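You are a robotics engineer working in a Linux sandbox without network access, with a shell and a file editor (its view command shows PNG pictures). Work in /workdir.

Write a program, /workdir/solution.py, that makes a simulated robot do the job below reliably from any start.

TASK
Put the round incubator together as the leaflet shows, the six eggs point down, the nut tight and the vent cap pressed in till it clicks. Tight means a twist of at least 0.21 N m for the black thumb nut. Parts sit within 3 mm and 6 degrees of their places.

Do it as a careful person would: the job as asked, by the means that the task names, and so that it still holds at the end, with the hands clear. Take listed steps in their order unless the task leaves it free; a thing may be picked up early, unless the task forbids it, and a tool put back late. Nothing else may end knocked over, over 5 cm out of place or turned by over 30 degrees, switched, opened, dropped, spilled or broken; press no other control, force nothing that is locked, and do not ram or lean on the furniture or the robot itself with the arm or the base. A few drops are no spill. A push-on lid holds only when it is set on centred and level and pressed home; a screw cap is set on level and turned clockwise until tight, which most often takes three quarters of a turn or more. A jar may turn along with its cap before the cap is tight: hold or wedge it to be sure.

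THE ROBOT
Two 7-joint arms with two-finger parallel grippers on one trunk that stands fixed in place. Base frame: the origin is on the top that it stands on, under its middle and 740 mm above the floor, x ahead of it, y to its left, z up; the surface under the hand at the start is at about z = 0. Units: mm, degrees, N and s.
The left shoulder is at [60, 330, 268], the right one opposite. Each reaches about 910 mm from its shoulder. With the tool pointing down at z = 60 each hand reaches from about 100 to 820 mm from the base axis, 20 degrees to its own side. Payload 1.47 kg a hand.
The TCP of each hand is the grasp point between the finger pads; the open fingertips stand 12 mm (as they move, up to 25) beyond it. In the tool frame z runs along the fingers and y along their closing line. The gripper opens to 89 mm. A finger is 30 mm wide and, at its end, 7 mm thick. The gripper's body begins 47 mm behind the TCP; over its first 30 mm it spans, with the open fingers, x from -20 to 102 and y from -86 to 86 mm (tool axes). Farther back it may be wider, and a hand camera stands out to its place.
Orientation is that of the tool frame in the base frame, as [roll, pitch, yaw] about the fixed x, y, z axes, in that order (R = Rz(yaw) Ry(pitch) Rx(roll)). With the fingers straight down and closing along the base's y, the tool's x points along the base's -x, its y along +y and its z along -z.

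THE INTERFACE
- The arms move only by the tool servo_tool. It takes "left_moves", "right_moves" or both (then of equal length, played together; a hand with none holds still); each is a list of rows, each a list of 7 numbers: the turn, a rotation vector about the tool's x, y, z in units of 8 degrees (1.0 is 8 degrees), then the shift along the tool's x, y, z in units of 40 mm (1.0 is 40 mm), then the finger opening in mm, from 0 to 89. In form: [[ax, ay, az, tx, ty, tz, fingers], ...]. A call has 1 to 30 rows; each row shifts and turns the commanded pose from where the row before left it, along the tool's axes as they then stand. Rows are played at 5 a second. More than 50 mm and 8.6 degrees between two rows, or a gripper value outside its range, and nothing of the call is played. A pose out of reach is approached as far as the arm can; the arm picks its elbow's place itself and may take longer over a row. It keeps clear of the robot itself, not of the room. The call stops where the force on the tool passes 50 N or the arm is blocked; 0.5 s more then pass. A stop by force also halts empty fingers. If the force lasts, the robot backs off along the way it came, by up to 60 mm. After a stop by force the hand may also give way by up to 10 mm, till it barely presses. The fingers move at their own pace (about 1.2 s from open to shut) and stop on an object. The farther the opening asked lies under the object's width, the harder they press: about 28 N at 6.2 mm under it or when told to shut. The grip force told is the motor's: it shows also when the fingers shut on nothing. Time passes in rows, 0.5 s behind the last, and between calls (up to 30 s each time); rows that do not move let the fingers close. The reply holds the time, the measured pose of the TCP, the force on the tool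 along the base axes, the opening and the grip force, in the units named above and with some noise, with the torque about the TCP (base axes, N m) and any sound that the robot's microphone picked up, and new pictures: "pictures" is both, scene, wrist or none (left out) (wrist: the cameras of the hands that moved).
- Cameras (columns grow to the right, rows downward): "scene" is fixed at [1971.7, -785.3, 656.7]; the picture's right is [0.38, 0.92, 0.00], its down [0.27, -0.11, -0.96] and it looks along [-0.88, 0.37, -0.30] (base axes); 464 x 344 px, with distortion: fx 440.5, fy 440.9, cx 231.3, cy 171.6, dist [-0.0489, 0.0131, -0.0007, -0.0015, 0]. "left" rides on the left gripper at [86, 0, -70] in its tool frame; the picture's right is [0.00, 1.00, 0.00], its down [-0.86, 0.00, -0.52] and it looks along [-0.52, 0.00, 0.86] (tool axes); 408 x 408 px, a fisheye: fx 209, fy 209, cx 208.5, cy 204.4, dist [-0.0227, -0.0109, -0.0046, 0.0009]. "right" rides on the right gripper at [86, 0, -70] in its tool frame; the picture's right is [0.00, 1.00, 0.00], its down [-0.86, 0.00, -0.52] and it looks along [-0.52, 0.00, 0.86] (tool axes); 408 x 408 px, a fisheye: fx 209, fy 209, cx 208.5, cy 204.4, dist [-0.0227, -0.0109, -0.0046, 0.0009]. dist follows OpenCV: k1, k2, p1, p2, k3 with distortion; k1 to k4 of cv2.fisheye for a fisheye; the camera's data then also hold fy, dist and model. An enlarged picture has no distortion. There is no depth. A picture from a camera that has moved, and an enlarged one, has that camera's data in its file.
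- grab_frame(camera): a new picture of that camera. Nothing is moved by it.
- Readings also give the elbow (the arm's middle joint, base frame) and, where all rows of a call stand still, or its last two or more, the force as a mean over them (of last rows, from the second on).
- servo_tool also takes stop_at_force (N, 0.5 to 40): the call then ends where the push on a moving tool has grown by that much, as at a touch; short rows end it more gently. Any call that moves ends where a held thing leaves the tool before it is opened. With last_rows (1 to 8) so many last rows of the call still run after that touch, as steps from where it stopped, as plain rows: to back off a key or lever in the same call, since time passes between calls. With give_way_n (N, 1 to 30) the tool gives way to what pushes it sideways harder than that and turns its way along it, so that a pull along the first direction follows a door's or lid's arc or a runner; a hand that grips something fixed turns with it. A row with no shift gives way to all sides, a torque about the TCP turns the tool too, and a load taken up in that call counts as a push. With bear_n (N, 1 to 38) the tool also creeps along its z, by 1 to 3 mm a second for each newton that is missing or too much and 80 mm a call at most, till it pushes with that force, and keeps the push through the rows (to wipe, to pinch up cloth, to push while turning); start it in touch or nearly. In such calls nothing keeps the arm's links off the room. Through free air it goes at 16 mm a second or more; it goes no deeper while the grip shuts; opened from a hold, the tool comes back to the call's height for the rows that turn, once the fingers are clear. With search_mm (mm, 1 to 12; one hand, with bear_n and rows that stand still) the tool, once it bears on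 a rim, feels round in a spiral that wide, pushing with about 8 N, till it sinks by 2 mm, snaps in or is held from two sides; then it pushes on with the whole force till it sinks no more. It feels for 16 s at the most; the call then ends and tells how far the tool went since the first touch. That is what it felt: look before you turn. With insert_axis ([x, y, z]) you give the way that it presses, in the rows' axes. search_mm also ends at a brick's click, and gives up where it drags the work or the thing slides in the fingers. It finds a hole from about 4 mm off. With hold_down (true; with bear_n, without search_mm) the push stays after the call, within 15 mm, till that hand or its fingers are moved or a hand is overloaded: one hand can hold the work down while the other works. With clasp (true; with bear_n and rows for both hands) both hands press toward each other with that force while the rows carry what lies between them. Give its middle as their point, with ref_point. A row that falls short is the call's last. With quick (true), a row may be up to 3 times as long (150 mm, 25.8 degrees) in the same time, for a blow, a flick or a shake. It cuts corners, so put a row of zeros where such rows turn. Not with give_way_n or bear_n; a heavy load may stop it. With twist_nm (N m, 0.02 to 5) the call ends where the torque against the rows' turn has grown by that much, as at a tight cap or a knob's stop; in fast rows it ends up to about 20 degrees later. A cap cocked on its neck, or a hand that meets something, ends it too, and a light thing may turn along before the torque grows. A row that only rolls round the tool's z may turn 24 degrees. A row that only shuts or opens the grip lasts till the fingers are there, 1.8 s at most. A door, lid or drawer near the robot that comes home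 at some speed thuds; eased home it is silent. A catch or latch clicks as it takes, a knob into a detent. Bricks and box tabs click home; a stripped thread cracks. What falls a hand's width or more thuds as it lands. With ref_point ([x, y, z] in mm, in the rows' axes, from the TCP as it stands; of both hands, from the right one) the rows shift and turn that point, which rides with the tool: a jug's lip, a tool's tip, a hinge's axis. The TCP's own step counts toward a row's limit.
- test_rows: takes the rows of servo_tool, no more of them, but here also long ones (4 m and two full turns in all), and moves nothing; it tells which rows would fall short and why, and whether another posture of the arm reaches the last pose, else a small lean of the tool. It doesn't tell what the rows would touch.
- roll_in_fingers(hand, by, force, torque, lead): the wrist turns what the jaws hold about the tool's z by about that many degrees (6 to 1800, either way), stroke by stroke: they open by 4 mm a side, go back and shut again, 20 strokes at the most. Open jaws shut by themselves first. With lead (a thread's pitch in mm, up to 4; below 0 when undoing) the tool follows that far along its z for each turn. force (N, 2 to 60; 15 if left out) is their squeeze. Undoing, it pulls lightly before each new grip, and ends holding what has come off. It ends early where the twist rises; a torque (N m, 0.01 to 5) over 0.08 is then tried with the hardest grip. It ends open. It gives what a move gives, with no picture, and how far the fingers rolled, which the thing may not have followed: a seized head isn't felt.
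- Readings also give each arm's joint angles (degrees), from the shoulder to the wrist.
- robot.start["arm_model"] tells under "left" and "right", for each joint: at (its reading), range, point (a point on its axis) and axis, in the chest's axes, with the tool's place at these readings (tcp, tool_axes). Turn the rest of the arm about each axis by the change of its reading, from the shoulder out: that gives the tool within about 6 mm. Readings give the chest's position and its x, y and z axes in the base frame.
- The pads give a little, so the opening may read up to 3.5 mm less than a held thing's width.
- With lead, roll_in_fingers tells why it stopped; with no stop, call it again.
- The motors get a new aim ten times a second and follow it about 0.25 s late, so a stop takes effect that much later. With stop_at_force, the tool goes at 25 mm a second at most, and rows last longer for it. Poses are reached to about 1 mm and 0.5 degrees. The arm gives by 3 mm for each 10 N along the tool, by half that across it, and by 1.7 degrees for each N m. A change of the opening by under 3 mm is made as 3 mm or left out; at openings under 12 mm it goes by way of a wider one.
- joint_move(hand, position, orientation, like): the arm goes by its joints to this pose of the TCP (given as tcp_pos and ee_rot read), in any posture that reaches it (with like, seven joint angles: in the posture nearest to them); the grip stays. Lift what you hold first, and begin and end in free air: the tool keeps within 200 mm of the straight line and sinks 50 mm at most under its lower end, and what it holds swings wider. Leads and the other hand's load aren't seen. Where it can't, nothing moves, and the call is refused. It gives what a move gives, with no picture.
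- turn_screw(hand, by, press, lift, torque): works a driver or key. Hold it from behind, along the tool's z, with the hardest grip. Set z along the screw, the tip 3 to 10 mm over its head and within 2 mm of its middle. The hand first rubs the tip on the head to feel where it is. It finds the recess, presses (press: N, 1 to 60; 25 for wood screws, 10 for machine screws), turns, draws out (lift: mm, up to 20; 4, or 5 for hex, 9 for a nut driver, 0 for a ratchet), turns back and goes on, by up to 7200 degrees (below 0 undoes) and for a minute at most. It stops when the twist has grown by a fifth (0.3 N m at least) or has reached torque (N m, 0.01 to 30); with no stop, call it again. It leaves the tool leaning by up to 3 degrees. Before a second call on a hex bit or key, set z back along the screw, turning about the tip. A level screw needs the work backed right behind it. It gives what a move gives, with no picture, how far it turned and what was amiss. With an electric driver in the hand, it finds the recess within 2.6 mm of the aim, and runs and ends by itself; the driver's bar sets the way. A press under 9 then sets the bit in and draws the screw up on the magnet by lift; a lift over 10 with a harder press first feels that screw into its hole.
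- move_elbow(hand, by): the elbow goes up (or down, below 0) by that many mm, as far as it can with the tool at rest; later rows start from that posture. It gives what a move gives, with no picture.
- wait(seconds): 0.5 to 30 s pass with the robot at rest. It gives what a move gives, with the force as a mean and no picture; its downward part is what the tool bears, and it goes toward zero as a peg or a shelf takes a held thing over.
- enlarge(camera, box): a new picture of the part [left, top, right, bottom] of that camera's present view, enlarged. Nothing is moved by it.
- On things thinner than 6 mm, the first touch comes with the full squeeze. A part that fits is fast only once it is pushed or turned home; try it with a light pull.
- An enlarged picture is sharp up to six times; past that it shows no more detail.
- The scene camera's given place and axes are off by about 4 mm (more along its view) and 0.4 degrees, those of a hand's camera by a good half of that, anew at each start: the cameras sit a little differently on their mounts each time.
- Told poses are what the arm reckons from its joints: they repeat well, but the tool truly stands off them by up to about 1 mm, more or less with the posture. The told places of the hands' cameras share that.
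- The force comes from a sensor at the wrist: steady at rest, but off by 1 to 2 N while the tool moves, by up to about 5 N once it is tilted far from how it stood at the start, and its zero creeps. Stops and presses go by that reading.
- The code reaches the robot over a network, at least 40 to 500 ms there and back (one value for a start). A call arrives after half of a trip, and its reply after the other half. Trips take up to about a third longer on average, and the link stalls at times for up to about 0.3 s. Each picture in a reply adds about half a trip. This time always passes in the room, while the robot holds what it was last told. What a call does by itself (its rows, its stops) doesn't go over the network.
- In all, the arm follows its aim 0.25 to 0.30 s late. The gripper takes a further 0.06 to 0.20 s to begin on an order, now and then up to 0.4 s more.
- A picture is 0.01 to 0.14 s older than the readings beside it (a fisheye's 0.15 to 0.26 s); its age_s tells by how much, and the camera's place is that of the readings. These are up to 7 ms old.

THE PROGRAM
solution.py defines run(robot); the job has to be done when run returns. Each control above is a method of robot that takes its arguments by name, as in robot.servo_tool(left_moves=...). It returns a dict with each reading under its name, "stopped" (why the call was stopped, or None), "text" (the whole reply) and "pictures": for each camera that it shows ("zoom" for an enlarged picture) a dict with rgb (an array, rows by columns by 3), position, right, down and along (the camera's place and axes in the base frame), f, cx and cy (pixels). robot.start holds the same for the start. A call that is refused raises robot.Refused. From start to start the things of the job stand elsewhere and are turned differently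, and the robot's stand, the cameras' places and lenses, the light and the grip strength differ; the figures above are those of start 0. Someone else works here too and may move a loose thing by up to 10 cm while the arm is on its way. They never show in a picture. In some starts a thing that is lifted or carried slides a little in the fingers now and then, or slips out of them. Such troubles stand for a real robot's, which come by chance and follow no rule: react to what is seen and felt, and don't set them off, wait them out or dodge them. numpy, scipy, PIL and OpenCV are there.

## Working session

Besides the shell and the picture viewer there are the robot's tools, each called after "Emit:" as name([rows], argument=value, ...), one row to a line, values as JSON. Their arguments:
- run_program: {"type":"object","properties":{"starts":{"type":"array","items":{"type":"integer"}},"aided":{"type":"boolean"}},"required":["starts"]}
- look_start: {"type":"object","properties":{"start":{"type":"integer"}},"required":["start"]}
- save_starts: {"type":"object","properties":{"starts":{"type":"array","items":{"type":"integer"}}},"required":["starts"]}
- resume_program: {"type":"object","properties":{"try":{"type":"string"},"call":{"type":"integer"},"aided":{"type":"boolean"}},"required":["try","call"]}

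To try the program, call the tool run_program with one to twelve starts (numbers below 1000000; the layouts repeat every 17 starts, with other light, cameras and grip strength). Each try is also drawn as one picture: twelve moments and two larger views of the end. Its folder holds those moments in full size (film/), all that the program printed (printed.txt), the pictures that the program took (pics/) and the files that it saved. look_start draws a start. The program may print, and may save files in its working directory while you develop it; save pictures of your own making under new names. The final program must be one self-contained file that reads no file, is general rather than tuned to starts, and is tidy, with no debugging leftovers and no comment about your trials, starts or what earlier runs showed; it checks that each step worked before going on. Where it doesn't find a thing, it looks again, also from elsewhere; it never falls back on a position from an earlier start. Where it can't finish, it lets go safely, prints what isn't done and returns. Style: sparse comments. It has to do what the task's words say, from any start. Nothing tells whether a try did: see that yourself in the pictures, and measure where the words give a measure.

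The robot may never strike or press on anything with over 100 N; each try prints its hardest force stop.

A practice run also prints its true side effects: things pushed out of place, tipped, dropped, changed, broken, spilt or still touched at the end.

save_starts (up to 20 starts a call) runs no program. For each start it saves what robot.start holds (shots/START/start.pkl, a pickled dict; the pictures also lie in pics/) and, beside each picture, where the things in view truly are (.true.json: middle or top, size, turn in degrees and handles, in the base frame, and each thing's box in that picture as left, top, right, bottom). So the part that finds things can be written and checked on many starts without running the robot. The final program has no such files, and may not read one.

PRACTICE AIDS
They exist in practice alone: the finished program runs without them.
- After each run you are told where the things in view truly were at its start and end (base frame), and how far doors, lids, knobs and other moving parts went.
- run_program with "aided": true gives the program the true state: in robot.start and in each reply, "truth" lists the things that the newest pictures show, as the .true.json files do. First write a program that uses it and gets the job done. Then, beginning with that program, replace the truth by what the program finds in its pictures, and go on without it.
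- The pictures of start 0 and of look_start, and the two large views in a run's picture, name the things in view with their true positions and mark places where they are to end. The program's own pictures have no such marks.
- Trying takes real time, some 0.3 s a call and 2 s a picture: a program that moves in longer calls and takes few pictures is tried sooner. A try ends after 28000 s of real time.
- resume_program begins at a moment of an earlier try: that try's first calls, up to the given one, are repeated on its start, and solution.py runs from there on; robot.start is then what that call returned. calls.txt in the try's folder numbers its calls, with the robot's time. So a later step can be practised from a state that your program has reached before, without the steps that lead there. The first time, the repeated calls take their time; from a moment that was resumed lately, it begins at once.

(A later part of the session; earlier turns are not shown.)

Emit:
resume_program(try="056_start170", call=427, aided=true)

```text
start 170: the program ran to its end; ended at 790 s after 2 calls; force stops 0; side effects: ri vent is still touched; picture: runs/059_start170/film.png
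truly, at the start (base frame, mm): round incubator base middle [420.0, -53.0, 46.0], turned 0.0 degrees; water pot middle [429.0, 99.0, 13.0], turned -82.0 degrees; water pot middle [416.0, -295.0, 13.0], turned 166.0 degrees; water pot middle [52.0, 111.0, 13.0], turned 13.0 degrees; egg carousel middle [181.0, -25.0, 17.0], turned -7.0 degrees; hatching egg middle [589.0, -67.0, 31.0], turned 0.0 degrees; hatching egg middle [672.0, -195.0, 27.0], turned 57.0 degrees; hatching egg middle [517.0, -274.0, 27.0], turned -169.0 degrees; hatching egg middle [802.0, -112.0, 27.0], turned -90.0 degrees; hatching egg middle [692.0, -321.0, 27.0], turned 13.0 degrees; hatching egg middle [425.0, -220.0, 27.0], turned -91.0 degrees; clear dome middle [634.0, 80.0, 48.0], turned -1.0 degrees; black thumb nut middle [328.0, -311.0, 9.0], turned 57.0 degrees; vent cap middle [48.0, -239.0, 13.0], turned 148.0 degrees; hatching egg holder middle [655.0, -100.0, 13.0], turned 0.0 degrees; leaflet middle [423.0, 314.0, 133.0], turned 0.0 degrees
truly, at the end (base frame, mm): round incubator base middle [419.0, -53.0, 46.0], turned 0.0 degrees; egg carousel middle [420.0, -45.0, 59.0], turned -59.0 degrees; hatching egg middle [478.0, -44.0, 73.0], turned 1.0 degrees; hatching egg middle [390.0, 5.0, 73.0], turned 120.0 degrees; hatching egg middle [362.0, -45.0, 73.0], turned 162.0 degrees; hatching egg middle [449.0, 6.0, 73.0], turned -149.0 degrees; hatching egg middle [449.0, -94.0, 73.0], turned 29.0 degrees; hatching egg middle [392.0, -95.0, 73.0], turned -74.0 degrees; clear dome middle [421.0, -46.0, 96.0], turned -16.0 degrees; black thumb nut middle [419.0, -45.0, 85.0], turned 77.0 degrees; vent cap middle [47.0, -239.0, 18.0], turned 147.0 degrees; leaflet middle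 [423.0, 315.0, 133.0], turned 0.0 degrees
[  47.3 -233.6   35.8]
[[  49.5 -234.9   63.9   90.    42. ]
 [  64.5 -219.9   63.9   88.3   42. ]
 [  79.5 -219.9   57.9   84.8   42. ]
 [  94.5 -219.9   57.9   82.1   42. ]
 [ 109.5 -219.9   57.9   80.1   42. ]
 [ 124.5 -219.9   57.9   78.8   42. ]
 [ 139.5 -219.9   57.9   78.1   42. ]
 [ 154.5 -219.9   57.9   77.9   42. ]
 [ 169.5 -219.9   57.9   78.    42. ]
 [ 184.5 -204.9   63.3   84.6   42. ]
 [ 200.  -193.8   63.3   90.    42. ]]
[[-0.  -0.   0.  -0.5  0.1 -0.5 34. ]
 [ 0.1  0.   0.2  0.3  0.4 -0.3 34. ]
 [ 0.3 -0.   0.3  0.1  0.4  0.1 34. ]]
right hand would fall short: row 1 (row 1: the arm would meet the robot's body; short by 22.0 mm and 0.0 degrees; another posture of the arm reaches the last pose)
[  47.3 -233.8   41.1] [ 87.2  -8.8   6.1 167.3   3.4  63.5   0.1] ["right hand out of reach, approached as far as the arm can: row 1 (row 1: the arm would meet the robot's body; short by 22.0 mm and 0.0 degrees)"]
```

```bash
cd /workdir; grep -E "did not get through|falls short|cannot go the planned|was refused|does not get up|arm was stopped" runs/0[3-5]*/log.txt | cut -c1-200; grep -h "    test" runs/0[3-5]*/log.txt | cut -c1-250
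```

```text
runs/031_start11/log.txt: 713.5 #321 !! take the right arm cannot go the planned way
runs/031_start11/log.txt: 718.2 #323 !! take the right arm cannot go the planned way
runs/031_start11/log.txt: 724.6 #325 !! take the right arm cannot go the planned way
runs/031_start11/log.txt: 730.0 #327 !! take the right arm cannot go the planned way
runs/031_start11/log.txt: 736.6 #329 !! take the right arm cannot go the planned way
runs/031_start11/log.txt: 746.9 #331 !! take the right arm cannot go the planned way
runs/031_start11/log.txt: 746.9 #331 !! call joint_move was refused: it found no way there; nothing moved
runs/031_start11/log.txt: 754.1 #333 !! take the right arm cannot go the planned way
runs/031_start11/log.txt: 757.9 #335 !! take the right arm cannot go the planned way
runs/031_start11/log.txt: 761.4 #337 !! take the right arm cannot go the planned way
runs/031_start11/log.txt: 761.4 #337 !! call joint_move was refused: it found no way there; nothing moved
runs/031_start11/log.txt: 766.9 #339 !! take the right arm cannot go the planned way
runs/031_start11/log.txt: 773.0 #341 !! take the right arm cannot go the planned way
runs/031_start11/log.txt: 887.6 #400 !! take the right hand did not get through: stopped in row 9 (right hand): the arm was blocked; the commanded pose is now the measured one
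runs/031_start15/log.txt: 593.0 #250 !! mount the left hand did not get through: stopped in row 7 (left hand): the held thing left the tool; the commanded pose is now the measured one
runs/031_start16/log.txt: 187.3 #146 !! take the left arm cannot go the planned way
runs/031_start3/log.txt: 720.0 #360 !! mount the left hand did not get through: out of reach
runs/031_start3/log.txt: 727.1 #364 !! find_again the left hand did not get through: out of reach
runs/031_start3/log.txt: 728.6 #365 !! take the left hand did not get through: out of reach
runs/031_start3/log.txt: 730.0 #366 !! take the left hand did not get through: out of reach
runs/031_start3/log.txt: 731.5 #367 !! take the left hand did not get through: out of reach
runs/031_start3/log.txt: 732.9 #368 !! take the left hand did not get through: out of reach
runs/031_start3/log.txt: 734.3 #369 !! take the left hand did not get through: out of reach
runs/031_start3/log.txt: 735.7 #370 !! take the left hand did not get through: out of reach
runs/031_start3/log.txt: 737.1 #371 !! take the left hand did not get through: out of reach
runs/031_start3/log.txt: 738.6 #372 !! take the left hand did not get through: out of reach
runs/031_start3/log.txt: 740.0 #373 !! take the left hand did not get through: out of reach
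runs/031_start3/log.txt: 741.4 #374 !! take the left hand did not get through: out of reach
runs/031_start3/log.txt: 742.9 #375 !! take the left hand did not get through: out of reach
runs/031_start3/log.txt: 744.3 #376 !! take the left hand did not get through: out of reach
runs/031_start3/log.txt: 745.8 #377 !! take the left hand did not get through: out of reach
runs/031_start3/log.txt: 747.2 #378 !! take the left hand did not get through: out of reach
runs/031_start3/log.txt: 748.6 #379 !! take the left hand did not get through: out of reach
runs/031_start3/log.txt: 750.1 #380 !! take the left hand did not get through: out of reach
runs/031_start3/log.txt: 751.6 #381 !! take the left hand did not get through: out of reach
runs/031_start3/log.txt: 753.1 #382 !! take the left hand did not get through: out of reach
runs/031_start3/log.txt: 754.6 #383 !! take the left hand did not get through: out of reach
runs/031_start3/log.txt: 756.0 #384 !! take the left hand did not get through: out of reach
runs/031_start3/log.txt: 757.6 #385 !! take the left hand did not get through: out of reach
runs/031_start3/log.txt: 759.1 #386 !! take the left hand did not get through: out of reach
runs/031_start3/log.txt: 760.6 #387 !! take the left hand did not get through: out of reach
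runs/031_start3/log.txt: 762.0 #388 !! take the left hand did not get through: out of reach
runs/031_start3/log.txt: 763.5 #389 !! take the left hand did not get through: out of reach
runs/031_start3/log.txt: 764.9 #390 !! take the left hand did not get through: out of reach
runs/031_start8/log.txt: 275.5 #160 !! take the right arm cannot go the planned way
runs/031_start8/log.txt: 279.9 #162 !! take the right arm cannot go the planned way
runs/031_start8/log.txt: 285.2 #164 !! take the right arm cannot go the planned way
runs/031_start8/log.txt: 291.5 #166 !! take the right arm cannot go the planned way
runs/031_start8/log.txt: 291.5 #166 !! call joint_move was refused: it found no way there; nothing moved
runs/031_start8/log.txt: 291.5 #166 !! call joint_move was refused: it found no way there; nothing moved
runs/031_start8/log.txt: 299.8 #168 !! take the right arm cannot go the planned way
runs/031_start8/log.txt: 311.4 #170 !! take the right arm cannot go the planned way
runs/031_start8/log.txt: 311.4 #170 !! call joint_move was refused: it found no way there; nothing moved
runs/031_start8/log.txt: 326.6 #172 !! take the right arm cannot go the planned way
runs/041_start14/log.txt: 863.7 #385 !! take the right arm cannot go the planned way
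runs/041_start14/log.txt: 872.2 #387 !! take the right arm cannot go the planned way
runs/041_start14/log.txt: 881.8 #389 !! take the right arm cannot go the planned way
runs/041_start3/log.txt: 189.5 #122 !! mount the left hand did not get through: out of reach
runs/041_start8/log.txt: 295.1 #162 !! take the right arm cannot go the planned way
runs/041_start8/log.txt: 310.9 #164 !! take the right arm cannot go the planned way
runs/041_start8/log.txt: 341.8 #166 !! take the right arm cannot go the planned way
runs/041_start8/log.txt: 355.6 #168 !! take the right arm cannot go the planned way
runs/041_start8/log.txt: 363.4 #170 !! take the right arm cannot go the planned way
runs/041_start8/log.txt: 381.3 #172 !! take the right arm cannot go the planned way
runs/048_start1/log.txt: 382.2 #217 !! call joint_move was refused: it found no way there; nothing moved
runs/049_start170/log.txt: 639.4 #289 !! mount the right hand did not get through: stopped in row 9 (right hand): the held thing left the tool; the commanded pose is now the measured one
runs/049_start175/log.txt: 751.6 #264 !! mount the left hand did not get through: stopped in row 13 (left hand): the held thing left the tool; the commanded pose is now the measured one
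runs/053_start175/log.txt:1190.5 #281 !! mount the left hand did not get through: stopped in row 5 (left hand): the held thing left the tool; the commanded pose is now the measured one
runs/054_start170/log.txt: 854.1 #464 !! mount the right hand did not get through: out of reach
runs/056_start170/log.txt: 787.7 #11 !! mount the right hand did not get through: out of reach
 713.5 #321     test right hand would fall short: row 1, 2, 3, 4, 5, 6, 7, 8 (row 1: the arm would meet the other arm; short by 243.0 mm and 0.0 degrees; another posture of the arm reaches the last pose)
 718.2 #323     test right hand would fall short: row 1, 2, 3, 4, 5, 6, 7 (row 1: the arm would meet the other arm; short by 195.0 mm and 0.0 degrees; another posture of the arm reaches the last pose)
 724.6 #325     test right hand would fall short: row 1, 2, 3, 4, 5, 6, 7, 8, 9, 10, 11, 12, 13, 14, 15, 16, 17, 18, 19, 20, 21, 22, 23 (row 1: the arm would meet the other arm; short by 184.0 mm and 0.0 degrees; another 
 730.0 #327     test right hand would fall short: row 1, 2, 3, 4, 5, 6, 7, 8, 9 (row 1: the arm would meet the other arm; short by 250.0 mm and 0.0 degrees; another posture of the arm reaches the last pose)
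 736.6 #329     test right hand would fall short: row 1, 2, 3, 4, 5, 6, 7, 8, 9, 10 (row 1: the arm would meet the other arm; short by 247.0 mm and 0.0 degrees; another posture of the arm reaches the last pose)
 746.9 #331     test right hand would fall short: row 1, 2, 3, 4, 5, 6, 7, 8, 9, 10, 11, 12, 13, 14, 15, 16, 17, 18, 19, 20, 21, 22, 23, 24, 25, 26 (row 1: the arm would meet the other arm; short by 302.0 mm and 0.0 degre
 754.1 #333     test right hand would fall short: row 1, 2, 3, 4, 5, 6, 7, 8, 9, 10 (row 1: the arm would meet the other arm; short by 299.0 mm and 0.0 degrees; another posture of the arm reaches the last pose)
 757.9 #335     test right hand would fall short: row 1, 2, 3, 4, 5, 6 (row 1: the arm would meet the other arm; short by 275.0 mm and 0.0 degrees; another posture of the arm reaches the last pose)
 761.4 #337     test right hand would fall short: row 1, 2, 3, 4, 5, 6, 7, 8, 9 (row 1: the arm would meet the other arm; short by 253.0 mm and 0.0 degrees; another posture of the arm reaches the last pose)
 766.9 #339     test right hand would fall short: row 1, 2, 3, 4, 5, 6, 7, 8, 9, 10, 11, 12, 13 (row 1: the arm would meet the other arm; short by 244.0 mm and 0.0 degrees; another posture of the arm reaches the last pose
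 773.0 #341     test right hand would fall short: row 1, 2, 3, 4, 5, 6 (row 1: the arm would meet the other arm; short by 275.0 mm and 0.0 degrees; another posture of the arm reaches the last pose)
 187.3 #146     test left hand would fall short: row 2, 3, 4, 5, 6 (row 2: the arm would meet the robot's body; short by 67.0 mm and 0.0 degrees; another posture of the arm reaches the last pose)
 275.5 #160     test right hand would fall short: row 1, 2, 3, 4, 5, 6, 7, 8, 9, 10, 11, 12, 13, 14, 15, 16, 17, 18, 19, 20, 21, 22, 23, 24, 25, 26 (row 1: the arm would meet the other arm; short by 226.0 mm and 0.0 degre
 279.9 #162     test right hand would fall short: row 1, 2, 3, 4, 5, 6, 7, 8, 9, 10, 11, 12, 13, 14, 15, 16, 17, 18, 19, 20, 21, 22, 23, 24, 25, 26 (row 1: the arm would meet the other arm; short by 234.0 mm and 0.0 degre
 285.2 #164     test right hand would fall short: row 1, 2, 3, 4, 5, 6, 7, 8, 9, 10, 11, 12, 13, 14, 15, 16 (row 1: the arm would meet the other arm; short by 233.0 mm and 0.0 degrees; another posture of the arm reaches t
 291.5 #166     test right hand would fall short: row 1, 2, 3, 4, 5, 6, 7, 8, 9, 10, 11, 12, 13, 14, 15, 16, 17, 18, 19, 20, 21, 22, 23, 24, 25, 26, 27 (row 1: the arm would meet the other arm; short by 233.0 mm and 0.0 d
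 299.8 #168     test right hand would fall short: row 1, 2, 3, 4, 5, 6, 7, 8 (row 1: the arm would meet the other arm; short by 244.0 mm and 0.0 degrees; another posture of the arm reaches the last pose)
 311.4 #170     test right hand would fall short: row 1, 2, 3, 4, 5, 6, 7, 8, 9, 10, 11, 12, 13 (row 1: the arm would meet the other arm; short by 259.0 mm and 0.0 degrees; another posture of the arm reaches the last pose
 326.6 #172     test right hand would fall short: row 1, 2, 3, 4, 5, 6, 7, 8 (row 1: the arm would meet the other arm; short by 247.0 mm and 0.0 degrees; another posture of the arm reaches the last pose)
 863.7 #385     test right hand would fall short: row 2 (row 2: the arm would meet the robot's body; short by 7.0 mm and 0.0 degrees; another posture of the arm reaches the last pose)
 872.2 #387     test right hand would fall short: row 1, 2, 3, 4, 5, 6, 7, 8, 9 (row 1: the arm would meet the other arm; short by 172.0 mm and 0.0 degrees; another posture of the arm reaches the last pose)
 881.8 #389     test right hand would fall short: row 6, 7, 8, 9, 10, 11, 12, 13, 14, 15, 16, 17, 18, 19, 20, 21, 22, 23, 24, 25, 26, 27 (row 6: the arm would meet the other arm; short by 16.0 mm and 11.0 degrees; another
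 295.1 #162     test right hand would fall short: row 1, 2, 3, 4, 5, 6, 7 (row 1: the arm would meet the other arm; short by 139.0 mm and 0.0 degrees; another posture of the arm reaches the last pose)
 310.9 #164     test right hand would fall short: row 1, 2, 3, 4, 5, 6, 7, 8, 9, 10, 11, 12, 13, 14, 15, 16, 17 (row 1: the arm would meet the other arm; short by 205.0 mm and 0.0 degrees; another posture of the arm reach
 341.8 #166     test right hand would fall short: row 1, 2, 3, 4, 5 (row 1: the arm would meet the other arm; short by 108.0 mm and 0.0 degrees; another posture of the arm reaches the last pose)
 355.6 #168     test right hand would fall short: row 1, 2, 3, 4, 5, 6, 7, 8, 9, 10, 11, 12 (row 1: the arm would meet the other arm; short by 140.0 mm and 0.0 degrees; another posture of the arm reaches the last pose)
 363.4 #170     test right hand would fall short: row 1, 2, 3, 4, 5, 6, 7 (row 1: the arm would meet the other arm; short by 132.0 mm and 0.0 degrees; another posture of the arm reaches the last pose)
 381.3 #172     test right hand would fall short: row 1, 2, 3, 4, 5, 6 (row 1: the arm would meet the other arm; short by 147.0 mm and 0.0 degrees; another posture of the arm reaches the last pose)
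```

```bash
cd /workdir && ls && ls dev && wc -l src/*.py && cat dev/build.sh && cat dev/dbg.py && cp -r src src_bak5
```

```text
dev
log.txt
pics
runs
shots
solution.py
src
src_bak1
src_bak2
src_bak3
src_bak4
start0
a1.py
a10.py
a11.py
a2.py
a3.py
a4.py
a5.py
a6.py
a7.py
a8.py
a9.py
b1.py
b2.py
b3.py
b4.py
b5.py
b6.py
build.sh
c1.py
cfg.py
data.py
dbg.py
e1.py
e10.py
e11.py
e12.py
e13.py
e14.py
e15.py
e16.py
e17.py
e18.py
e19.py
e2.py
e20.py
e21.py
e22.py
e23.py
e3.py
e4.py
e5.py
e6.py
e7.py
e8.py
e9.py
ed.py
explib.py
f1.py
f2.py
g1.py
h1.py
h2.py
h3.py
h4.py
lib.py
m1.py
m2.py
m3.py
m4.py
m5.py
meas.py
mont.py
near.pkl
pics.py
rp.py
t1.py
t10.py
t11.py
t12.py
t13.py
t14.py
t15.py
t16.py
t17.py
t18.py
t19.py
t2.py
t20.py
t21.py
t22.py
t23.py
t24.py
t25.py
t26.py
t27.py
t28.py
t29.py
t3.py
t4.py
t5.py
t6.py
t7.py
t8.py
t9.py
x.py
   130 src/10_geometry.py
   217 src/20_shapes.py
    77 src/30_world.py
   164 src/40_pictures.py
   163 src/45_fitting.py
   221 src/50_finding.py
   117 src/60_rig.py
   261 src/70_planning.py
   222 src/80_bench.py
   520 src/90_job.py
  2092 total
#!/bin/bash
# usage: build.sh [extra files]  -> solution.py
cd /workdir; cat src/[1-9]*.py "$@" > solution.py


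# ---- practice-only logging
import pickle as _pk, time as _time, traceback as _tb
np.set_printoptions(precision=2, suppress=True, linewidth=220, legacy='1.25')
_LOG = open('log.txt', 'w'); _S = dict(n=0, truth={}, t=0, pic=0)
def _log(*a): print(f"{_S['t']:6.1f} #{_S['n']}", *a, file=_LOG, flush=True)
def _ps(m): return f"{m[:3,3].round(1)} tilt {tilt_of(m):.1f} yaw {bearing(m[:,0]):.1f}"
def _wrap(cls, name, after):
    old = getattr(cls, name)
    def new(self, *a, **k):
        try: r = old(self, *a, **k)
        except Trouble as e:
            if not hasattr(e, 'logged'): _log('!!', name, e)
            e.logged = 1; raise
        after(self, r, *a, **k); return r
    setattr(cls, name, new)
def _call(self, r, control, **k):
    _S['n'] += 1; _S['t'] = r.get('t', _S['t'])
    if r.get('stopped') or r.get('heard'): _log('   ', control, {x: y for x, y in k.items() if 'moves' not in x}, 'stopped:', str(r.get('stopped')).split('; the commanded')[0].replace('the force on the tool changed by as much as was asked', 'touch'), 'heard:', r.get('heard'))
    if 'fall short' in r.get('text', ''): _log('    test', r['text'][:200])
    for cam, p in (r.get('pictures') or {}).items():
        _S['pic'] += 1
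        d = dict(p, hand=k.get('camera'), name=f"{_S['n']:04d}", state={x: y for x, y in self.readings.items() if x not in ('pictures', 'text', 'arm_model')})
        _pk.dump(d, open(f"p{_S['n']:04d}.pkl", 'wb'))
    for t in r.get('truth') or ():
        seen = _S['truth'].setdefault(t['name'], [])
        key = (np.array(t['centre']), t['tilt'])
        if not any(norm(key[0] - c) < 2.5 and abs(key[1] - a) < 2 for c, a in seen):
            if _S['pic'] > 12: _log('      truth', t['name'], t['centre'], 'tilt', t['tilt'], 'yaw', t['yaw'])
            seen.append(key)
_wrap(Rig, 'call', _call)
_fit = fit
def fit(thing, pictures, *a, **k):
    m = _fit(thing, pictures, *a, **k); _S['met'] = m; _S.setdefault('mets', []).append(m); return m
_examine = Bench.examine
def _ex(s, thing, pictures):
    before = thing.pose; m = _examine(s, thing, pictures)
    if len(pictures) < 7: _log('  examine', len(pictures), thing.name, round(m, 2), _ps(thing.pose), 'moved', (thing.pose - before)[:3, 3])
    return m
Bench.examine = _ex
_any = match_any_way
def match_any_way(thing, pictures):
    before = thing.middle; m = _any(thing, pictures); _log('  any_way', thing.name, round(m, 2), 'from', before, 'middle', thing.middle, _ps(thing.pose)); return m
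_wrap(Bench, 'book', lambda s, r, t: _log('  book', t.name, t.seat is not None))
_wrap(Bench, 'find_base', lambda s, r, *a: _log('  find_base', r, _ps(s.base.pose)))
_wrap(Bench, 'find_on_table', lambda s, r, t, *a: _log('  find_on_table', t.name, r, _ps(t.pose)))
def _fob(s, t, pictures):
    _pk.dump(dict(name=t.name, pose=t.pose, things=[(x.name, x.pose, x.seat) for x in s.things]), open(f"b{_S['n']:04d}.pkl", 'wb'))
    r = _fob0(s, t, pictures); _log('  find_on_base', t.name, r, _ps(t.pose)); return r
_fob0 = Bench.find_on_base; Bench.find_on_base = _fob
_wrap(Bench, 'take_stock', lambda s, r, *a: _log('stock', [(t.name, t.pose[:2, 3].round().tolist(), round(tilt_of(t.pose))) for t in s.things], s.stand and _ps(s.stand.pose)))
_wrap(Bench, 'plan', lambda s, p, *a: _log('!! no plan', [(t.name, t.middle) for t in a[0]]) if not p else _log('PLAN', p.thing.name, p.hand, _ps(p.thing.pose), 'lean', round(float(lean_of(p.thing.pose @ p.grasp))), 'heading', round(heading_of(p.thing.pose @ p.grasp)), '->', _ps(p.goal), 'final' if p.final else 'relay'))
_wrap(Job, 'calibrate', lambda s, r, h: _log('calibrate', h, np.array(_S['mets'][-3:]), s.rig.eyes[h].mount, _ps(s.bench.base.pose)))
_wrap(Job, 'take', lambda s, r, p: _log('  take', r, s.rig.width(p.hand), s.rig.read(p.hand, 'grip_force')))
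_me = Job.measure
def _measure(s, hand, thing, *a, **k):
    _S['mets'] = []
    try: r = _me(s, hand, thing, *a, **k)
    except Trouble: _log('  measure FAILED', thing.name, np.array(_S['mets'])); raise
    _log('  measure', thing.name, np.array(_S['mets']), _ps(r), 'moved', (r - thing.pose)[:3, 3]); return r
Job.measure = _measure
_hold = Job.check_hold
def _check_hold(s):
    hand, thing = s.load; before = s.held; _S['mets'] = []
    try: _hold(s)
    finally: _log('  hold', np.array(_S['mets']), np.r_[apply(s.held, thing.kind.middle) - apply(before, thing.kind.middle), rotation_vector(s.held @ inverse(before))], 'width', s.rig.width(hand))
Job.check_hold = _check_hold
_wrap(Job, 'lower', lambda s, r, g, *a: _log('  lower', (s.rig.tool(s.load[0]) @ s.held - g)[:3, 3], s.rig.read(s.load[0], 'wrist_force')))
#_wrap(Job, 'feel_in', lambda s, r, g, *a: _log('  feel_in', (s.rig.tool(s.load[0]) @ s.held - g)[:3, 3], s.rig.read(s.load[0], 'wrist_force')))
_wrap(Job, 'tighten', lambda s, r, *a: _log('  tighten', r))
_wrap(Job, 'press_home', lambda s, r, *a: _log('  pressed'))
_wrap(Job, 'find_again', lambda s, r, h, t: _log('  find_again', t.name, _ps(t.pose)))
_psm = plan_stand_move
def plan_stand_move(b, g):
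    p = _psm(b, g); _log('STAND', len(g), _ps(b.stand.pose), p and (p.hand, p.grasp[:3, 3], round(float(lean_of(b.stand.pose @ p.grasp))), _ps(p.goal))); return p
_wrap(Job, 'move_stand', lambda *a: 0)
_wrap(Job, 'mount', lambda *a: 0)
_wrap(Job, 'recover', lambda *a: 0)
_wrap(Bench, 'plan_onward', lambda s, p, *a: _log('  ONWARD', _ps(p.goal), 'final' if p.final else 'relay'))
_cu = Job.close_up
def _close_up(s, hand, thing, *a):
    p = _cu(s, hand, thing, *a)
    _pk.dump(dict(name=thing.name, pose=thing.pose, why='/'.join(f.name for f in _tb.extract_stack()[-6:-1] if f.name[0] != '_' and f.name != 'new'), things=[(t.name, t.pose, t.seat) for t in s.bench.things], mount=s.rig.eyes[hand].mount, stand=s.bench.stand and s.bench.stand.pose), open(f"c{_S['n']:04d}.pkl", 'wb'))
    return p
Job.close_up = _close_up
_run = run
def run(robot):
    _pk.dump(dict(robot.start), open('start.pkl', 'wb'))
    t0 = _time.time()
    try: _run(robot)
    except Exception: _log(_tb.format_exc()); print(_tb.format_exc()[-300:])
    _log('END real', round(_time.time() - t0))
_wrap(Bench, 'refine', lambda s, r, *a: _log('refined', [(t.name, t.pose[:2, 3].round().tolist(), round(tilt_of(t.pose))) for t in s.things], s.stand and _ps(s.stand.pose)))

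_wrap(Job, 'twist_firmly', lambda s, r, *a: (_log('  twist', r), print('twist', round(r, 2))))
```

```bash
cd /workdir && cat src/90_job.py
```

```text
# ---------------------------------------------------------------- the job

OUTLOOKS = ((20, 310, 0), (62, 295, 0), (50, 400, 0), (35, 520, 15), (26, 640, 35), PARKED)
SEATED = 4.5        # a part that stops higher than this over its seat is not in
PECKS = [*polar(0.8, range(0, 360, 60)), *polar(1.6, range(0, 360, 30))]
NUT_HOME = 76       # the nut's height when it is run down
NUT_LEAD = 1.0
TIGHT = 0.29        # N m, with a margin for the noise in the readings


class Job:
    def __init__(self, robot):
        self.rig = Rig(robot)
        self.bench = Bench(self.rig)
        self.parked = set()
        self.load = None            # the working hand and the thing that it holds
        self.held = None            # that thing's pose in the tool frame
        self.missed = {}            # things that were not found in their places, and by which hand
        self.side_views = {}        # of things that have fallen over and were not touched since
        self.base_seen = False      # whether the base was looked for since the last part went on
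        self.searches = 0           # how often since then no part was found that could be taken
        self.stand_home = None      # where the leaflet's stand belongs, once it has been lifted aside

    # Getting about with empty hands

    def rise(self, hand):
        rig, tool, obstacles = self.rig, self.rig.tool(hand), self.bench.obstacles(hand)
        if tool[2, 3] < 100:
            rig.go(hand, max((upward(tool, 60), backward(tool, 60)),
                             key=lambda end: obstacles.tool_room(gripper_balls(rig.opening[hand]), end)), within=12)
        for enough in (HIGH - 15, HIGH - 60, HIGH - 160):
            tool = rig.tool(hand)
            if tool[2, 3] > enough:
                return
            way = self.bench.things and way_up(rig.arms[hand], obstacles, rig.joints(hand), tool, rig.opening[hand])
            with suppress(Trouble):
                return rig.go(hand, way[0] if way else upward(tool, HIGH - tool[2, 3]), within=12)
            rig.call("move_elbow", hand=hand, by=120)
        raise Trouble(f"the {hand} hand does not get up")

    def park(self, hand):
        if hand not in self.parked:
            self.rise(hand)
            target = outlook(self.rig.arms[hand], *PARKED)
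            self.rig.swing(hand, target, self.rig.arms[hand].posture(target))
            self.parked.add(hand)

    def arrive(self, hand, entry, joints):
        self.park(HANDS[hand == "left"])
        self.rise(hand)
        self.parked.discard(hand)
        self.rig.swing(hand, entry, joints)

    def approach(self, hand, hover, entry, opening, onward=()):
        """Goes to a pose over the table, straight if it is near and else by the entry, provided that it can go onward."""
        rig, arm, obstacles = self.rig, self.rig.arms[hand], self.bench.obstacles(hand)
        path, planned = spaced([rig.tool(hand), hover], 12), arm.follow(entry[1], spaced([entry[0], hover], 30))
        near = hand not in self.parked and len(path) <= 16 and obstacles.tool_room(gripper_balls(opening), path).min() > 8
        posture = passable(arm, obstacles, rig.joints(hand), path) if near and planned else None
        if posture is None or np.abs(posture - planned[-1]).max() > 30:
            self.arrive(hand, *entry)
        if not rig.can_follow(hand, [hover, *onward]):
            raise Trouble(f"the {hand} arm cannot go the planned way")
        rig.opening[hand] = opening
        rig.go(hand, hover)

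    def make_room(self):
        for hand in HANDS:
            self.rise(hand)
        for hand in ("right", "left", "right"):
            with suppress(Trouble):
                self.park(hand)
        if len(self.parked) < 2:
            raise Trouble("the arms could not be parked")

    # Looking

    def survey(self):
        pictures = []
        for hand, view in product(HANDS, OUTLOOKS):
            target = outlook(self.rig.arms[hand], *view)
            self.arrive(hand, target, self.rig.arms[hand].posture(target))
            self.rig.grip(hand, 89)
            pictures.append(self.rig.frame(hand))
        return pictures

    def look_around(self, hand, thing):
        """Whole and enlarged views of a thing, from as many as three sides."""
        rig, arm, obstacles = self.rig, self.rig.arms[hand], self.bench.obstacles(hand)
        ahead, pictures = bearing(thing.pose[:3, 3] - arm.shoulder), []
        for side in (-105, 0, 105):
            for lean, height in product((0, 12, 24, 36), (140, 180, 230)):
                hover = (shift(*thing.middle) @ turn(*polar(lean, ahead - 90)) @ pointing_down(ahead + side)
                         @ shift(-20, 0, -height))
                handy = obstacles.tool_room(gripper_balls(89), hover) > 15 and strain(arm, hover[None])[0] < 25
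                approach = handy and way_in(arm, obstacles, backward(hover, -BACK_OFF), 89)
                if approach:
                    with suppress(Trouble):
                        self.approach(hand, hover, approach[1], 89)
                        pictures += [rig.frame(hand), rig.zoom(hand, thing.middle, min(thing.kind.radius + 30, 85))]
                    break
        for picture in pictures:
            picture.blockers = self.bench.blockers(thing)
        return pictures

    def calibrate(self, hand):
        """Finds how the camera sits on the hand, from views of the base or else of the carousel."""
        for thing in self.bench.named("base") + self.bench.named("carousel"):
            pictures, eye, loose = self.look_around(hand, thing), self.rig.eyes[hand], freedoms(4, 4, yaw=3)
            if len(pictures) < 4:
                continue
            eye.mount, rough, results = np.zeros(6), copy(thing), []
            fit(rough, pictures, loose, (10, 7, 5), thing.kind.colour)
            for depth in (0, -5, 5):
                eye.mount, trial = depth * np.array([-0.52, 0, 0.86, 0, 0, 0]), copy(rough)
                met = fit(trial, pictures, loose, (6, 5, 4, 3, 2.5, 2, 1.5, 1, 0.7, 0.7), calibrate=True)
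                results.append((met, trial.pose, eye.mount))
            met, thing.pose, eye.mount = max(results, key=lambda result: result[0])
            if met < 0.55:
                eye.mount = np.zeros(6)
                raise Trouble(f"the {thing.name} is not where it was seen")
            return

    def get_bearings(self):
        self.make_room()
        pictures = self.survey()
        self.bench.take_stock(pictures)
        if not self.bench.named("base"):
            raise Trouble("the base was not found")
        for hand in HANDS[::-1]:
            self.calibrate(hand)
        self.bench.base.seat = np.eye(4)
        self.bench.follow(self.bench.base)
        self.bench.refine(pictures)
        return True

    def close_up(self, hand, thing, centre=None):
        """An enlarged view of a thing, or of its part around a centre."""
        radius = thing.kind.radius + 26
        picture = self.rig.zoom(hand, *((thing.middle, radius) if centre is None else (centre, min(radius, 80))))
        picture.blockers = self.bench.blockers(thing)
        return picture

    def locate(self, hand, thing, pictures):
        """Finds out from close views how and where exactly a loose thing lies."""
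        trial = copy(thing)
        if self.bench.examine(trial, pictures) < 0.5:
            self.bench.mistakes.append(copy(thing))
            raise Missing(hand, thing)
        thing.pose = trial.pose

    def measure(self, hand, thing, centre=None, lean=0):
        """The exact pose of a thing that should be within a few millimetres of its place, at its known height."""
        picture, yaw = self.close_up(hand, thing, centre), bool(thing.kind.turns)
        freedom = freedoms(2, 2, 0.8, lean, lean, yaw, pivot=thing.middle - thing.pose[:3, 3])
        trials = [copy(thing), copy(thing)]
        search(trials[1], [picture], 8, 1, (-6, -3, 0, 3, 6) if thing.name == "carousel" else (0,))
        met, trial = max(((fit(trial, [picture], freedom), trial) for trial in trials), key=lambda pair: pair[0])
        if met < 0.5:
            raise Missing(hand, thing)
        return upward(trial.pose, thing.middle[2] - trial.middle[2])

    def find_again(self, hand, thing):
        """Looks for a thing that is not where it was: around the hand, on the base, and all over the table."""
        rig, bench = self.rig, self.bench
        rig.call("wait", seconds=2)
        self.rise(hand)
        rig.grip(hand, 89)
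        if thing.seat is not None:
            if not (bench.find_base([rig.frame(hand)]) or bench.find_base(self.survey())):
                raise Trouble("the base was not found again")
            if not bench.mounted("carousel") and (pictures := self.look_around(hand, bench.base)):
                match(bench.base, pictures, turned=True)
                bench.follow(bench.base)
            self.base_seen = True
            return
        searches = [lambda: bench.find_on_table(thing, rig.frame(hand)), lambda: self.search_base(thing, hand)]
        if not any(found() for found in searches[::-1 if bench.on_base(thing) else 1]):
            bench.take_stock(self.survey())

    def search_base(self, thing, hand):
        for looker in (hand, HANDS[hand == "left"]):
            pictures = self.look_around(looker, self.bench.base)
            if len(pictures) >= 4:
                return self.bench.find_on_base(thing, pictures)
        return False

    def check_guide(self, hand, thing, goal):
        """Measures anew where the base stands, by the part that takes the thing."""
        centre = goal[:3, 3] + polar(thing.kind.radius, heading_of(self.rig.tool(hand)), 10)
        (guide,) = self.bench.mounted(GUIDES[thing.name])
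        with suppress(Missing):
            guide.pose = self.measure(hand, guide, centre)
            return self.bench.follow(guide)
        if not self.base_seen:
            self.bench.find_base([self.rig.frame(hand)])
            raise Missing(hand, self.bench.base)

    def check_hold(self):
        """Measures how the thing sits between the fingers."""
        hand, thing = self.load
        tool = self.rig.tool(hand)
        thing.pose = tool @ self.held
        picture = self.close_up(hand, thing)
        yaw, pivot = 2 * bool(thing.kind.turns), thing.middle - thing.pose[:3, 3]
        best = copy(thing)
        met = fit(best, [picture], freedoms(1, 1, 0.6, 0, 0.5, yaw, tool, pivot))
        best.pose = upward(best.pose, thing.middle[2] - best.middle[2])
        for colour in (thing.kind.colour, None) * (met < 0.75):
            slid = copy(thing)
            search(slid, [picture], 15, 1.5, range(-16, 17, 8), tool @ turn(x=90), colour)
            slid_met = fit(slid, [picture], freedoms(3, 1, 3, 0, 6, yaw, tool, pivot), (3, 2.5, 2, 1.5, 1, 0.7, 0.7))
            if slid_met > max(met + min(0.06 + norm(slid.middle - best.middle) / 40, 0.3), 0.55):
                best, met = slid, slid_met
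        if met < 0.35:
            raise Trouble(f"the {thing.name} does not sit in the fingers as it should")
        thing.pose, self.held = best.pose, inverse(tool) @ best.pose

    # Handling

    def take(self, plan):
        """Grips the plan's thing; gives False where it does not lie as the plan assumed."""
        rig, thing, hand, kind = self.rig, plan.thing, plan.hand, plan.thing.kind
        grip = thing.pose @ plan.grasp
        thing.refused.append((hand, grip))
        self.approach(hand, backward(grip, BACK_OFF), plan.entry, kind.opening, [grip, *plan.path, plan.goal @ plan.grasp])
        views = [view for view in self.side_views.pop(thing, []) if view.eye is rig.eyes[hand]] + [self.close_up(hand, thing)]
        self.locate(hand, thing, views)
        doubtful = tilt_of(thing.pose) > ASKEW and len(views) == 1
        if doubtful:
            views += self.look_around(hand, thing)[1::2]
            self.locate(hand, thing, views)
            self.bench.book(thing)
        if doubtful or differ(grip, thing.pose @ plan.grasp, 5, 8):
            thing.refused.pop()
            self.side_views[thing] = views[:4] * (doubtful or len(views) > 1)
            return False
        grip = thing.pose @ plan.grasp
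        rig.go(hand, backward(grip, BACK_OFF - 25))
        rig.move(hand, grip, stride=5, stop_at_force=5)
        thing.pose = self.measure(hand, thing)
        if differ(rig.tool(hand), thing.pose @ plan.grasp, 3.5, 10):
            raise Trouble(f"the fingers did not get around the {thing.name}")
        self.load, self.held = (hand, thing), inverse(rig.tool(hand)) @ thing.pose
        self.held[1, 3] -= apply(self.held, kind.middle)[1]
        if abs(rig.grip(hand, kind.width - kind.squeeze) - kind.width + 0.5) > 3 or not rig.gripping(hand):
            self.let_go()
            raise Trouble(f"the fingers did not close on the {thing.name}")
        return True

    def height_over(self, goal):
        """How far the held thing is above its goal."""
        hand, thing = self.load
        if not self.rig.gripping(hand):
            raise Trouble(f"the {thing.name} slipped out")
        thing.pose = self.rig.tool(hand) @ self.held
        return thing.pose[2, 3] - goal[2, 3]

    def lower(self, goal, lead):
        """Sets the held thing down at the goal; where it meets the rim of its guide, it tries places close around."""
        (hand, thing), rig = self.load, self.rig
        target, gently = goal @ inverse(self.held), {"stop_at_force": 3 if thing.name == "egg" else 4.5}
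        rig.go(hand, upward(target, rig.tool(hand)[2, 3] - target[2, 3]), within=1.5)
        if not rig.move(hand, upward(target, lead + 4), stride=5, **gently)["stopped"]:
            rig.go(hand, upward(target, lead + 4), within=0.5)
            rig.move(hand, upward(target, -4), stride=3, **gently)
        for aside in PECKS:
            height = self.height_over(goal)
            if thing.name == "egg" or not SEATED < height < lead + 3:
                break
            aim = shift(*aside) @ target
            rig.move(hand, upward(rig.tool(hand), 3), upward(aim, height + 3), upward(aim, -4), stride=2.2, **gently)

    def let_go(self):
        hand, thing = self.load
        self.rig.grip(hand, thing.kind.release)
        self.load = None

    def come_to_rim(self, path):
        """Carries an egg along the low part of its path into the base; gives the safest way on from there."""
        (hand, egg), rig = self.load, self.rig
        low = np.flatnonzero(apply(np.array(path) @ self.held, [egg.kind.middle])[:, 0, 2] < 70)
        if len(low):
            rig.go(hand, *path[:low[-1] + 1], stride=30)
            self.check_hold()
            path = path[low[-1]:]
        return way_over_rim(rig.arms[hand], self.bench.obstacles(hand, egg), rig.joints(hand), self.bench.base.pose,
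                            egg, rig.tool(hand), path[-1]) or path

    def deliver(self, plan):
        rig, bench, thing, hand = self.rig, self.bench, plan.thing, plan.hand
        path = plan.path
        for _ in range(5):
            seat = inverse(bench.base.pose) @ plan.goal
            if thing.name == "egg" and plan.final and not bench.on_base(thing):
                path = self.come_to_rim(path)
            rig.go(hand, *path, stride=30)
            self.check_hold()
            if plan.final:
                self.check_guide(hand, thing, plan.goal)
            goal = bench.base.pose @ seat if plan.final else plan.goal
            if differ(plan.goal @ plan.grasp, goal @ inverse(self.held), 6, 6):
                plan = bench.plan_onward(hand, thing, AIMS if plan.final else AIMS[1:])
                path = plan.path
                continue
            plan.goal, path = goal, [rig.tool(hand)]
            self.lower(goal, thing.kind.lead if plan.final else 1)
            if self.height_over(goal) < (SEATED if plan.final else 7):
                break
            path.insert(0, upward(rig.tool(hand), path[0][2, 3] - rig.tool(hand)[2, 3]))
        else:
            raise Trouble(f"the {thing.name} did not go in")
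        self.let_go()
        thing.pose, thing.refused = shift(*(thing.pose - goal)[:2, 3]) @ goal, []
        rig.go(hand, upward(rig.tool(hand), BACK_OFF))
        if plan.final:
            found = self.measure(hand, thing, lean=5)
            if norm(apply(found, thing.kind.middle) - thing.middle) > 4 or tilt_of(found) > 15:
                raise Missing(hand, thing)
            if tilt_of(found) > ASKEW:
                thing.pose = found
            else:
                thing.seat, self.base_seen, self.searches = seat, False, 0

    @contextmanager
    def braced(self):
        """Reports what goes wrong inside, and notes what has to be looked for."""
        try:
            yield
        except Trouble as trouble:
            print(trouble)
            if isinstance(trouble, Missing):
                self.missed[trouble.thing] = trouble.hand

    def unload(self):
        """Sets down what is still held; by feel, and an egg on the spot, if it is not clear how it sits in the fingers."""
        (hand, thing), rig = self.load, self.rig
        thing.pose = rig.tool(hand) @ self.held
        if rig.gripping(hand):
            with self.braced():
                plan = self.bench.plan_onward(hand, thing, AIMS[1:])
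                try:
                    self.check_hold()
                except Trouble:
                    if thing.name != "egg":
                        rig.go(hand, *upward(np.array(plan.path), thing.kind.extent - 20), stop_at_force=8)
                else:
                    self.deliver(plan)
        if self.load:
            if rig.gripping(hand):
                rig.move(hand, upward(rig.tool(hand), -rig.tool(hand)[2, 3]), stride=5, stop_at_force=8)
            thing.pose, self.missed[thing] = rig.tool(hand) @ self.held, hand
            self.let_go()

    def recover(self):
        if self.load:
            self.unload()
        while self.missed:
            thing, hand = self.missed.popitem()
            if thing in self.bench.things:
                self.find_again(hand, thing)

    def move_stand(self, home=None):
        """Lifts the leaflet's stand home, or else aside."""
        rig, stand = self.rig, self.bench.stand
        plan = plan_stand_move(self.bench, self.bench.stand_places(home))
        if not plan:
            raise Trouble("no way to move the leaflet's stand was found")
        hand, grip, end = plan.hand, stand.pose @ plan.grasp, plan.goal @ plan.grasp
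        self.approach(hand, backward(grip, BACK_OFF), plan.entry, STAND_OPENING, [grip, *plan.path, end])
        if self.stand_home is None:
            self.stand_home = levelled(stand.pose)
        if not rig.move(hand, grip, stride=5, stop_at_force=3)["stopped"] and 0.5 < rig.grip(hand, 0) < 8:
            with self.braced():
                rig.go(hand, *plan.path, stride=8, twirl=2)
            rig.move(hand, upward(rig.tool(hand), -40), stride=3, stop_at_force=3)
        rig.grip(hand, STAND_OPENING)
        stand.pose = rig.tool(hand) @ inverse(plan.grasp)
        rig.move(hand, backward(rig.tool(hand), BACK_OFF))
        self.bench.take_stock(self.survey())

    # The steps

    def free_parts(self):
        """Lifts the leaflet's stand aside if it rests on something; gives whether that is not needed."""
        if not self.bench.stand or not 2.8 < tilt_of(self.bench.stand.pose) < 20:
            return True
        self.move_stand()
        return False

    def restore_stand(self):
        if not self.bench.stand:
            self.bench.take_stock(self.survey())
        elif differ(self.bench.stand.pose, self.stand_home, 35, 15):
            self.move_stand(self.stand_home)
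        else:
            return True
        return False

    def mount(self, name):
        """Makes one move towards having all parts of a kind in their places; gives whether they are."""
        bench = self.bench
        if plan := bench.plan([thing for thing in bench.named(name) if thing.seat is None]):
            if self.take(plan):
                self.deliver(plan)
        elif len(bench.mounted(name)) < COUNTS[name]:
            self.searches += 1
            bench.take_stock(self.survey())
            fallen = Thing(name, bench.base.pose)
            if len(bench.named(name)) < COUNTS[name] and self.search_base(fallen, HANDS[0]):
                bench.things.append(fallen)
            elif self.searches == 2 and bench.stand and tilt_of(bench.stand.pose) < 20:
                self.move_stand()
        return len(bench.mounted(name)) == COUNTS[name]

    def hover_over(self, thing, height, opening):
        """Brings the handier hand upright over a mounted thing; gives it and its pose at a height in that thing's frame."""
        choices = []
        for (hand, arm), side in product(self.rig.arms.items(), (-30, 0, -60, 30, -90, 60)):
            tool = shift(*apply(thing.pose, (0, 0, height))) @ pointing_down(bearing(thing.pose[:3, 3] - arm.shoulder) + side)
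            choices.append((strain(arm, tool[None])[0] + 2 * (hand in self.parked), hand, tool))
        for _, hand, tool in sorted(choices, key=lambda choice: choice[0]):
            approach = way_in(self.rig.arms[hand], self.bench.obstacles(hand), tool, opening)
            if approach:
                self.approach(hand, upward(tool, 45), approach[1], opening, [tool])
                thing.pose = self.measure(hand, thing)
                return hand, shift(*apply(thing.pose, (0, 0, height))) @ pose(tool[:3, :3])
        raise Trouble(f"no hand can get over the {thing.name}")

    def twist_firmly(self, hand):
        """Turns what is between the fingers on, bearing down so that the base stays; gives the largest twist."""
        rig = self.rig
        rest, torques = rig.read(hand, "wrist_force"), [rig.read(hand, "ft_torque")[2]]
        rig.grip(hand, 0)
        for down, angle in [(2, 0)] * 2 + [(0, 0)] * 2 + [(0, 3)] * 21:
            rig.creep(hand, np.r_[0.12 * (rig.read(hand, "wrist_force") - rest)[:2], -down], angle)
            torques.append(rig.read(hand, "ft_torque")[2])
            twist = np.convolve(torques, (0.5, 0.5), "valid").max() - np.mean(torques[:5])
            if twist > TIGHT + 0.06:
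                break
        return twist

    def tighten(self, name):
        rig, (nut,) = self.rig, self.bench.mounted(name)
        height, opening = NUT_HOME + 5 - nut.seat[2, 3] + fingertip(nut.kind.width), nut.kind.width + 12
        hand, grip = self.hover_over(nut, height, opening)
        self.missed[nut] = hand
        if rig.move(hand, grip, stride=5, stop_at_force=5)["stopped"]:
            raise Trouble("the fingers did not get around the nut")
        for _ in range(10):
            reply = rig.call("roll_in_fingers", hand=hand, by=360, force=20, torque=0.1, lead=NUT_LEAD)
            nut.seat = shift(z=max(nut.seat[2, 3] - NUT_LEAD * reply.get("fingers rolled", 0) / 360, NUT_HOME + 2))
            rig.go(hand, shift(*grip[:3, 3]) @ pointing_down(heading_of(rig.tool(hand)) + 40), within=1.5)
            if reply["stopped"]:
                break
        tight = self.twist_firmly(hand) > TIGHT and nut.seat[2, 3] < NUT_HOME + 3
        rig.grip(hand, opening)
        rig.go(hand, upward(rig.tool(hand), BACK_OFF))
        if tight:
            nut.seat = shift(z=NUT_HOME)
        return tight

    def press_home(self, name):
        rig, (cap,) = self.rig, self.bench.mounted(name)
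        hand, top = self.hover_over(cap, 26 + fingertip(0), 0)
        rig.go(hand, upward(top, 12), within=0.6)
        rest = rig.read(hand, "wrist_force")
        rig.move(hand, upward(top, -5), stride=3, stop_at_force=4)
        heard = None
        for _ in range(14):
            force = rig.read(hand, "wrist_force") - rest
            if heard or force[2] > 44:
                break
            heard = rig.creep(hand, np.r_[0.12 * force[:2], -2.5]).get("heard")
        rig.move(hand, upward(rig.tool(hand), 80))
        if not heard:
            raise Trouble("the cap did not click")
        return True

    def persist(self, tries, action, *arguments):
        """Repeats an action until it is done, and recovers from what goes wrong on the way."""
        for _ in range(tries):
            with self.braced():
                self.recover()
                if action(*arguments):
                    return True
            if self.searches > 3:
                break
        return False

    def assemble(self):
        """Takes the leaflet's steps in order; gives those that are not done."""
        steps = [("find the base", 3, self.get_bearings),
                 ("free the parts under the leaflet's stand", 4, self.free_parts),
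                 ("put the pots in", 30, self.mount, "pot"),
                 ("put the carousel on", 15, self.mount, "carousel"),
                 ("put the nut on", 20, self.mount, "nut"),
                 ("tighten the nut", 6, self.tighten, "nut"),
                 ("put the eggs in", 50, self.mount, "egg"),
                 ("put the dome on", 15, self.mount, "dome"),
                 ("put the cap in", 20, self.mount, "cap"),
                 ("press the cap home", 3, self.press_home, "cap")]
        while steps and self.persist(*steps[0][1:]):
            steps.pop(0)
        self.searches = 0
        if self.stand_home is not None and not self.persist(4, self.restore_stand):
            steps.append(("put the leaflet's stand back",))
        return [step[0] for step in steps]


def run(robot):
    job = Job(robot)
    undone = job.assemble()
    with job.braced():
        if job.load:
            job.unload()
        job.make_room()
    print("Not done: " + "; ".join(undone) if undone else "The incubator is put together.")
```

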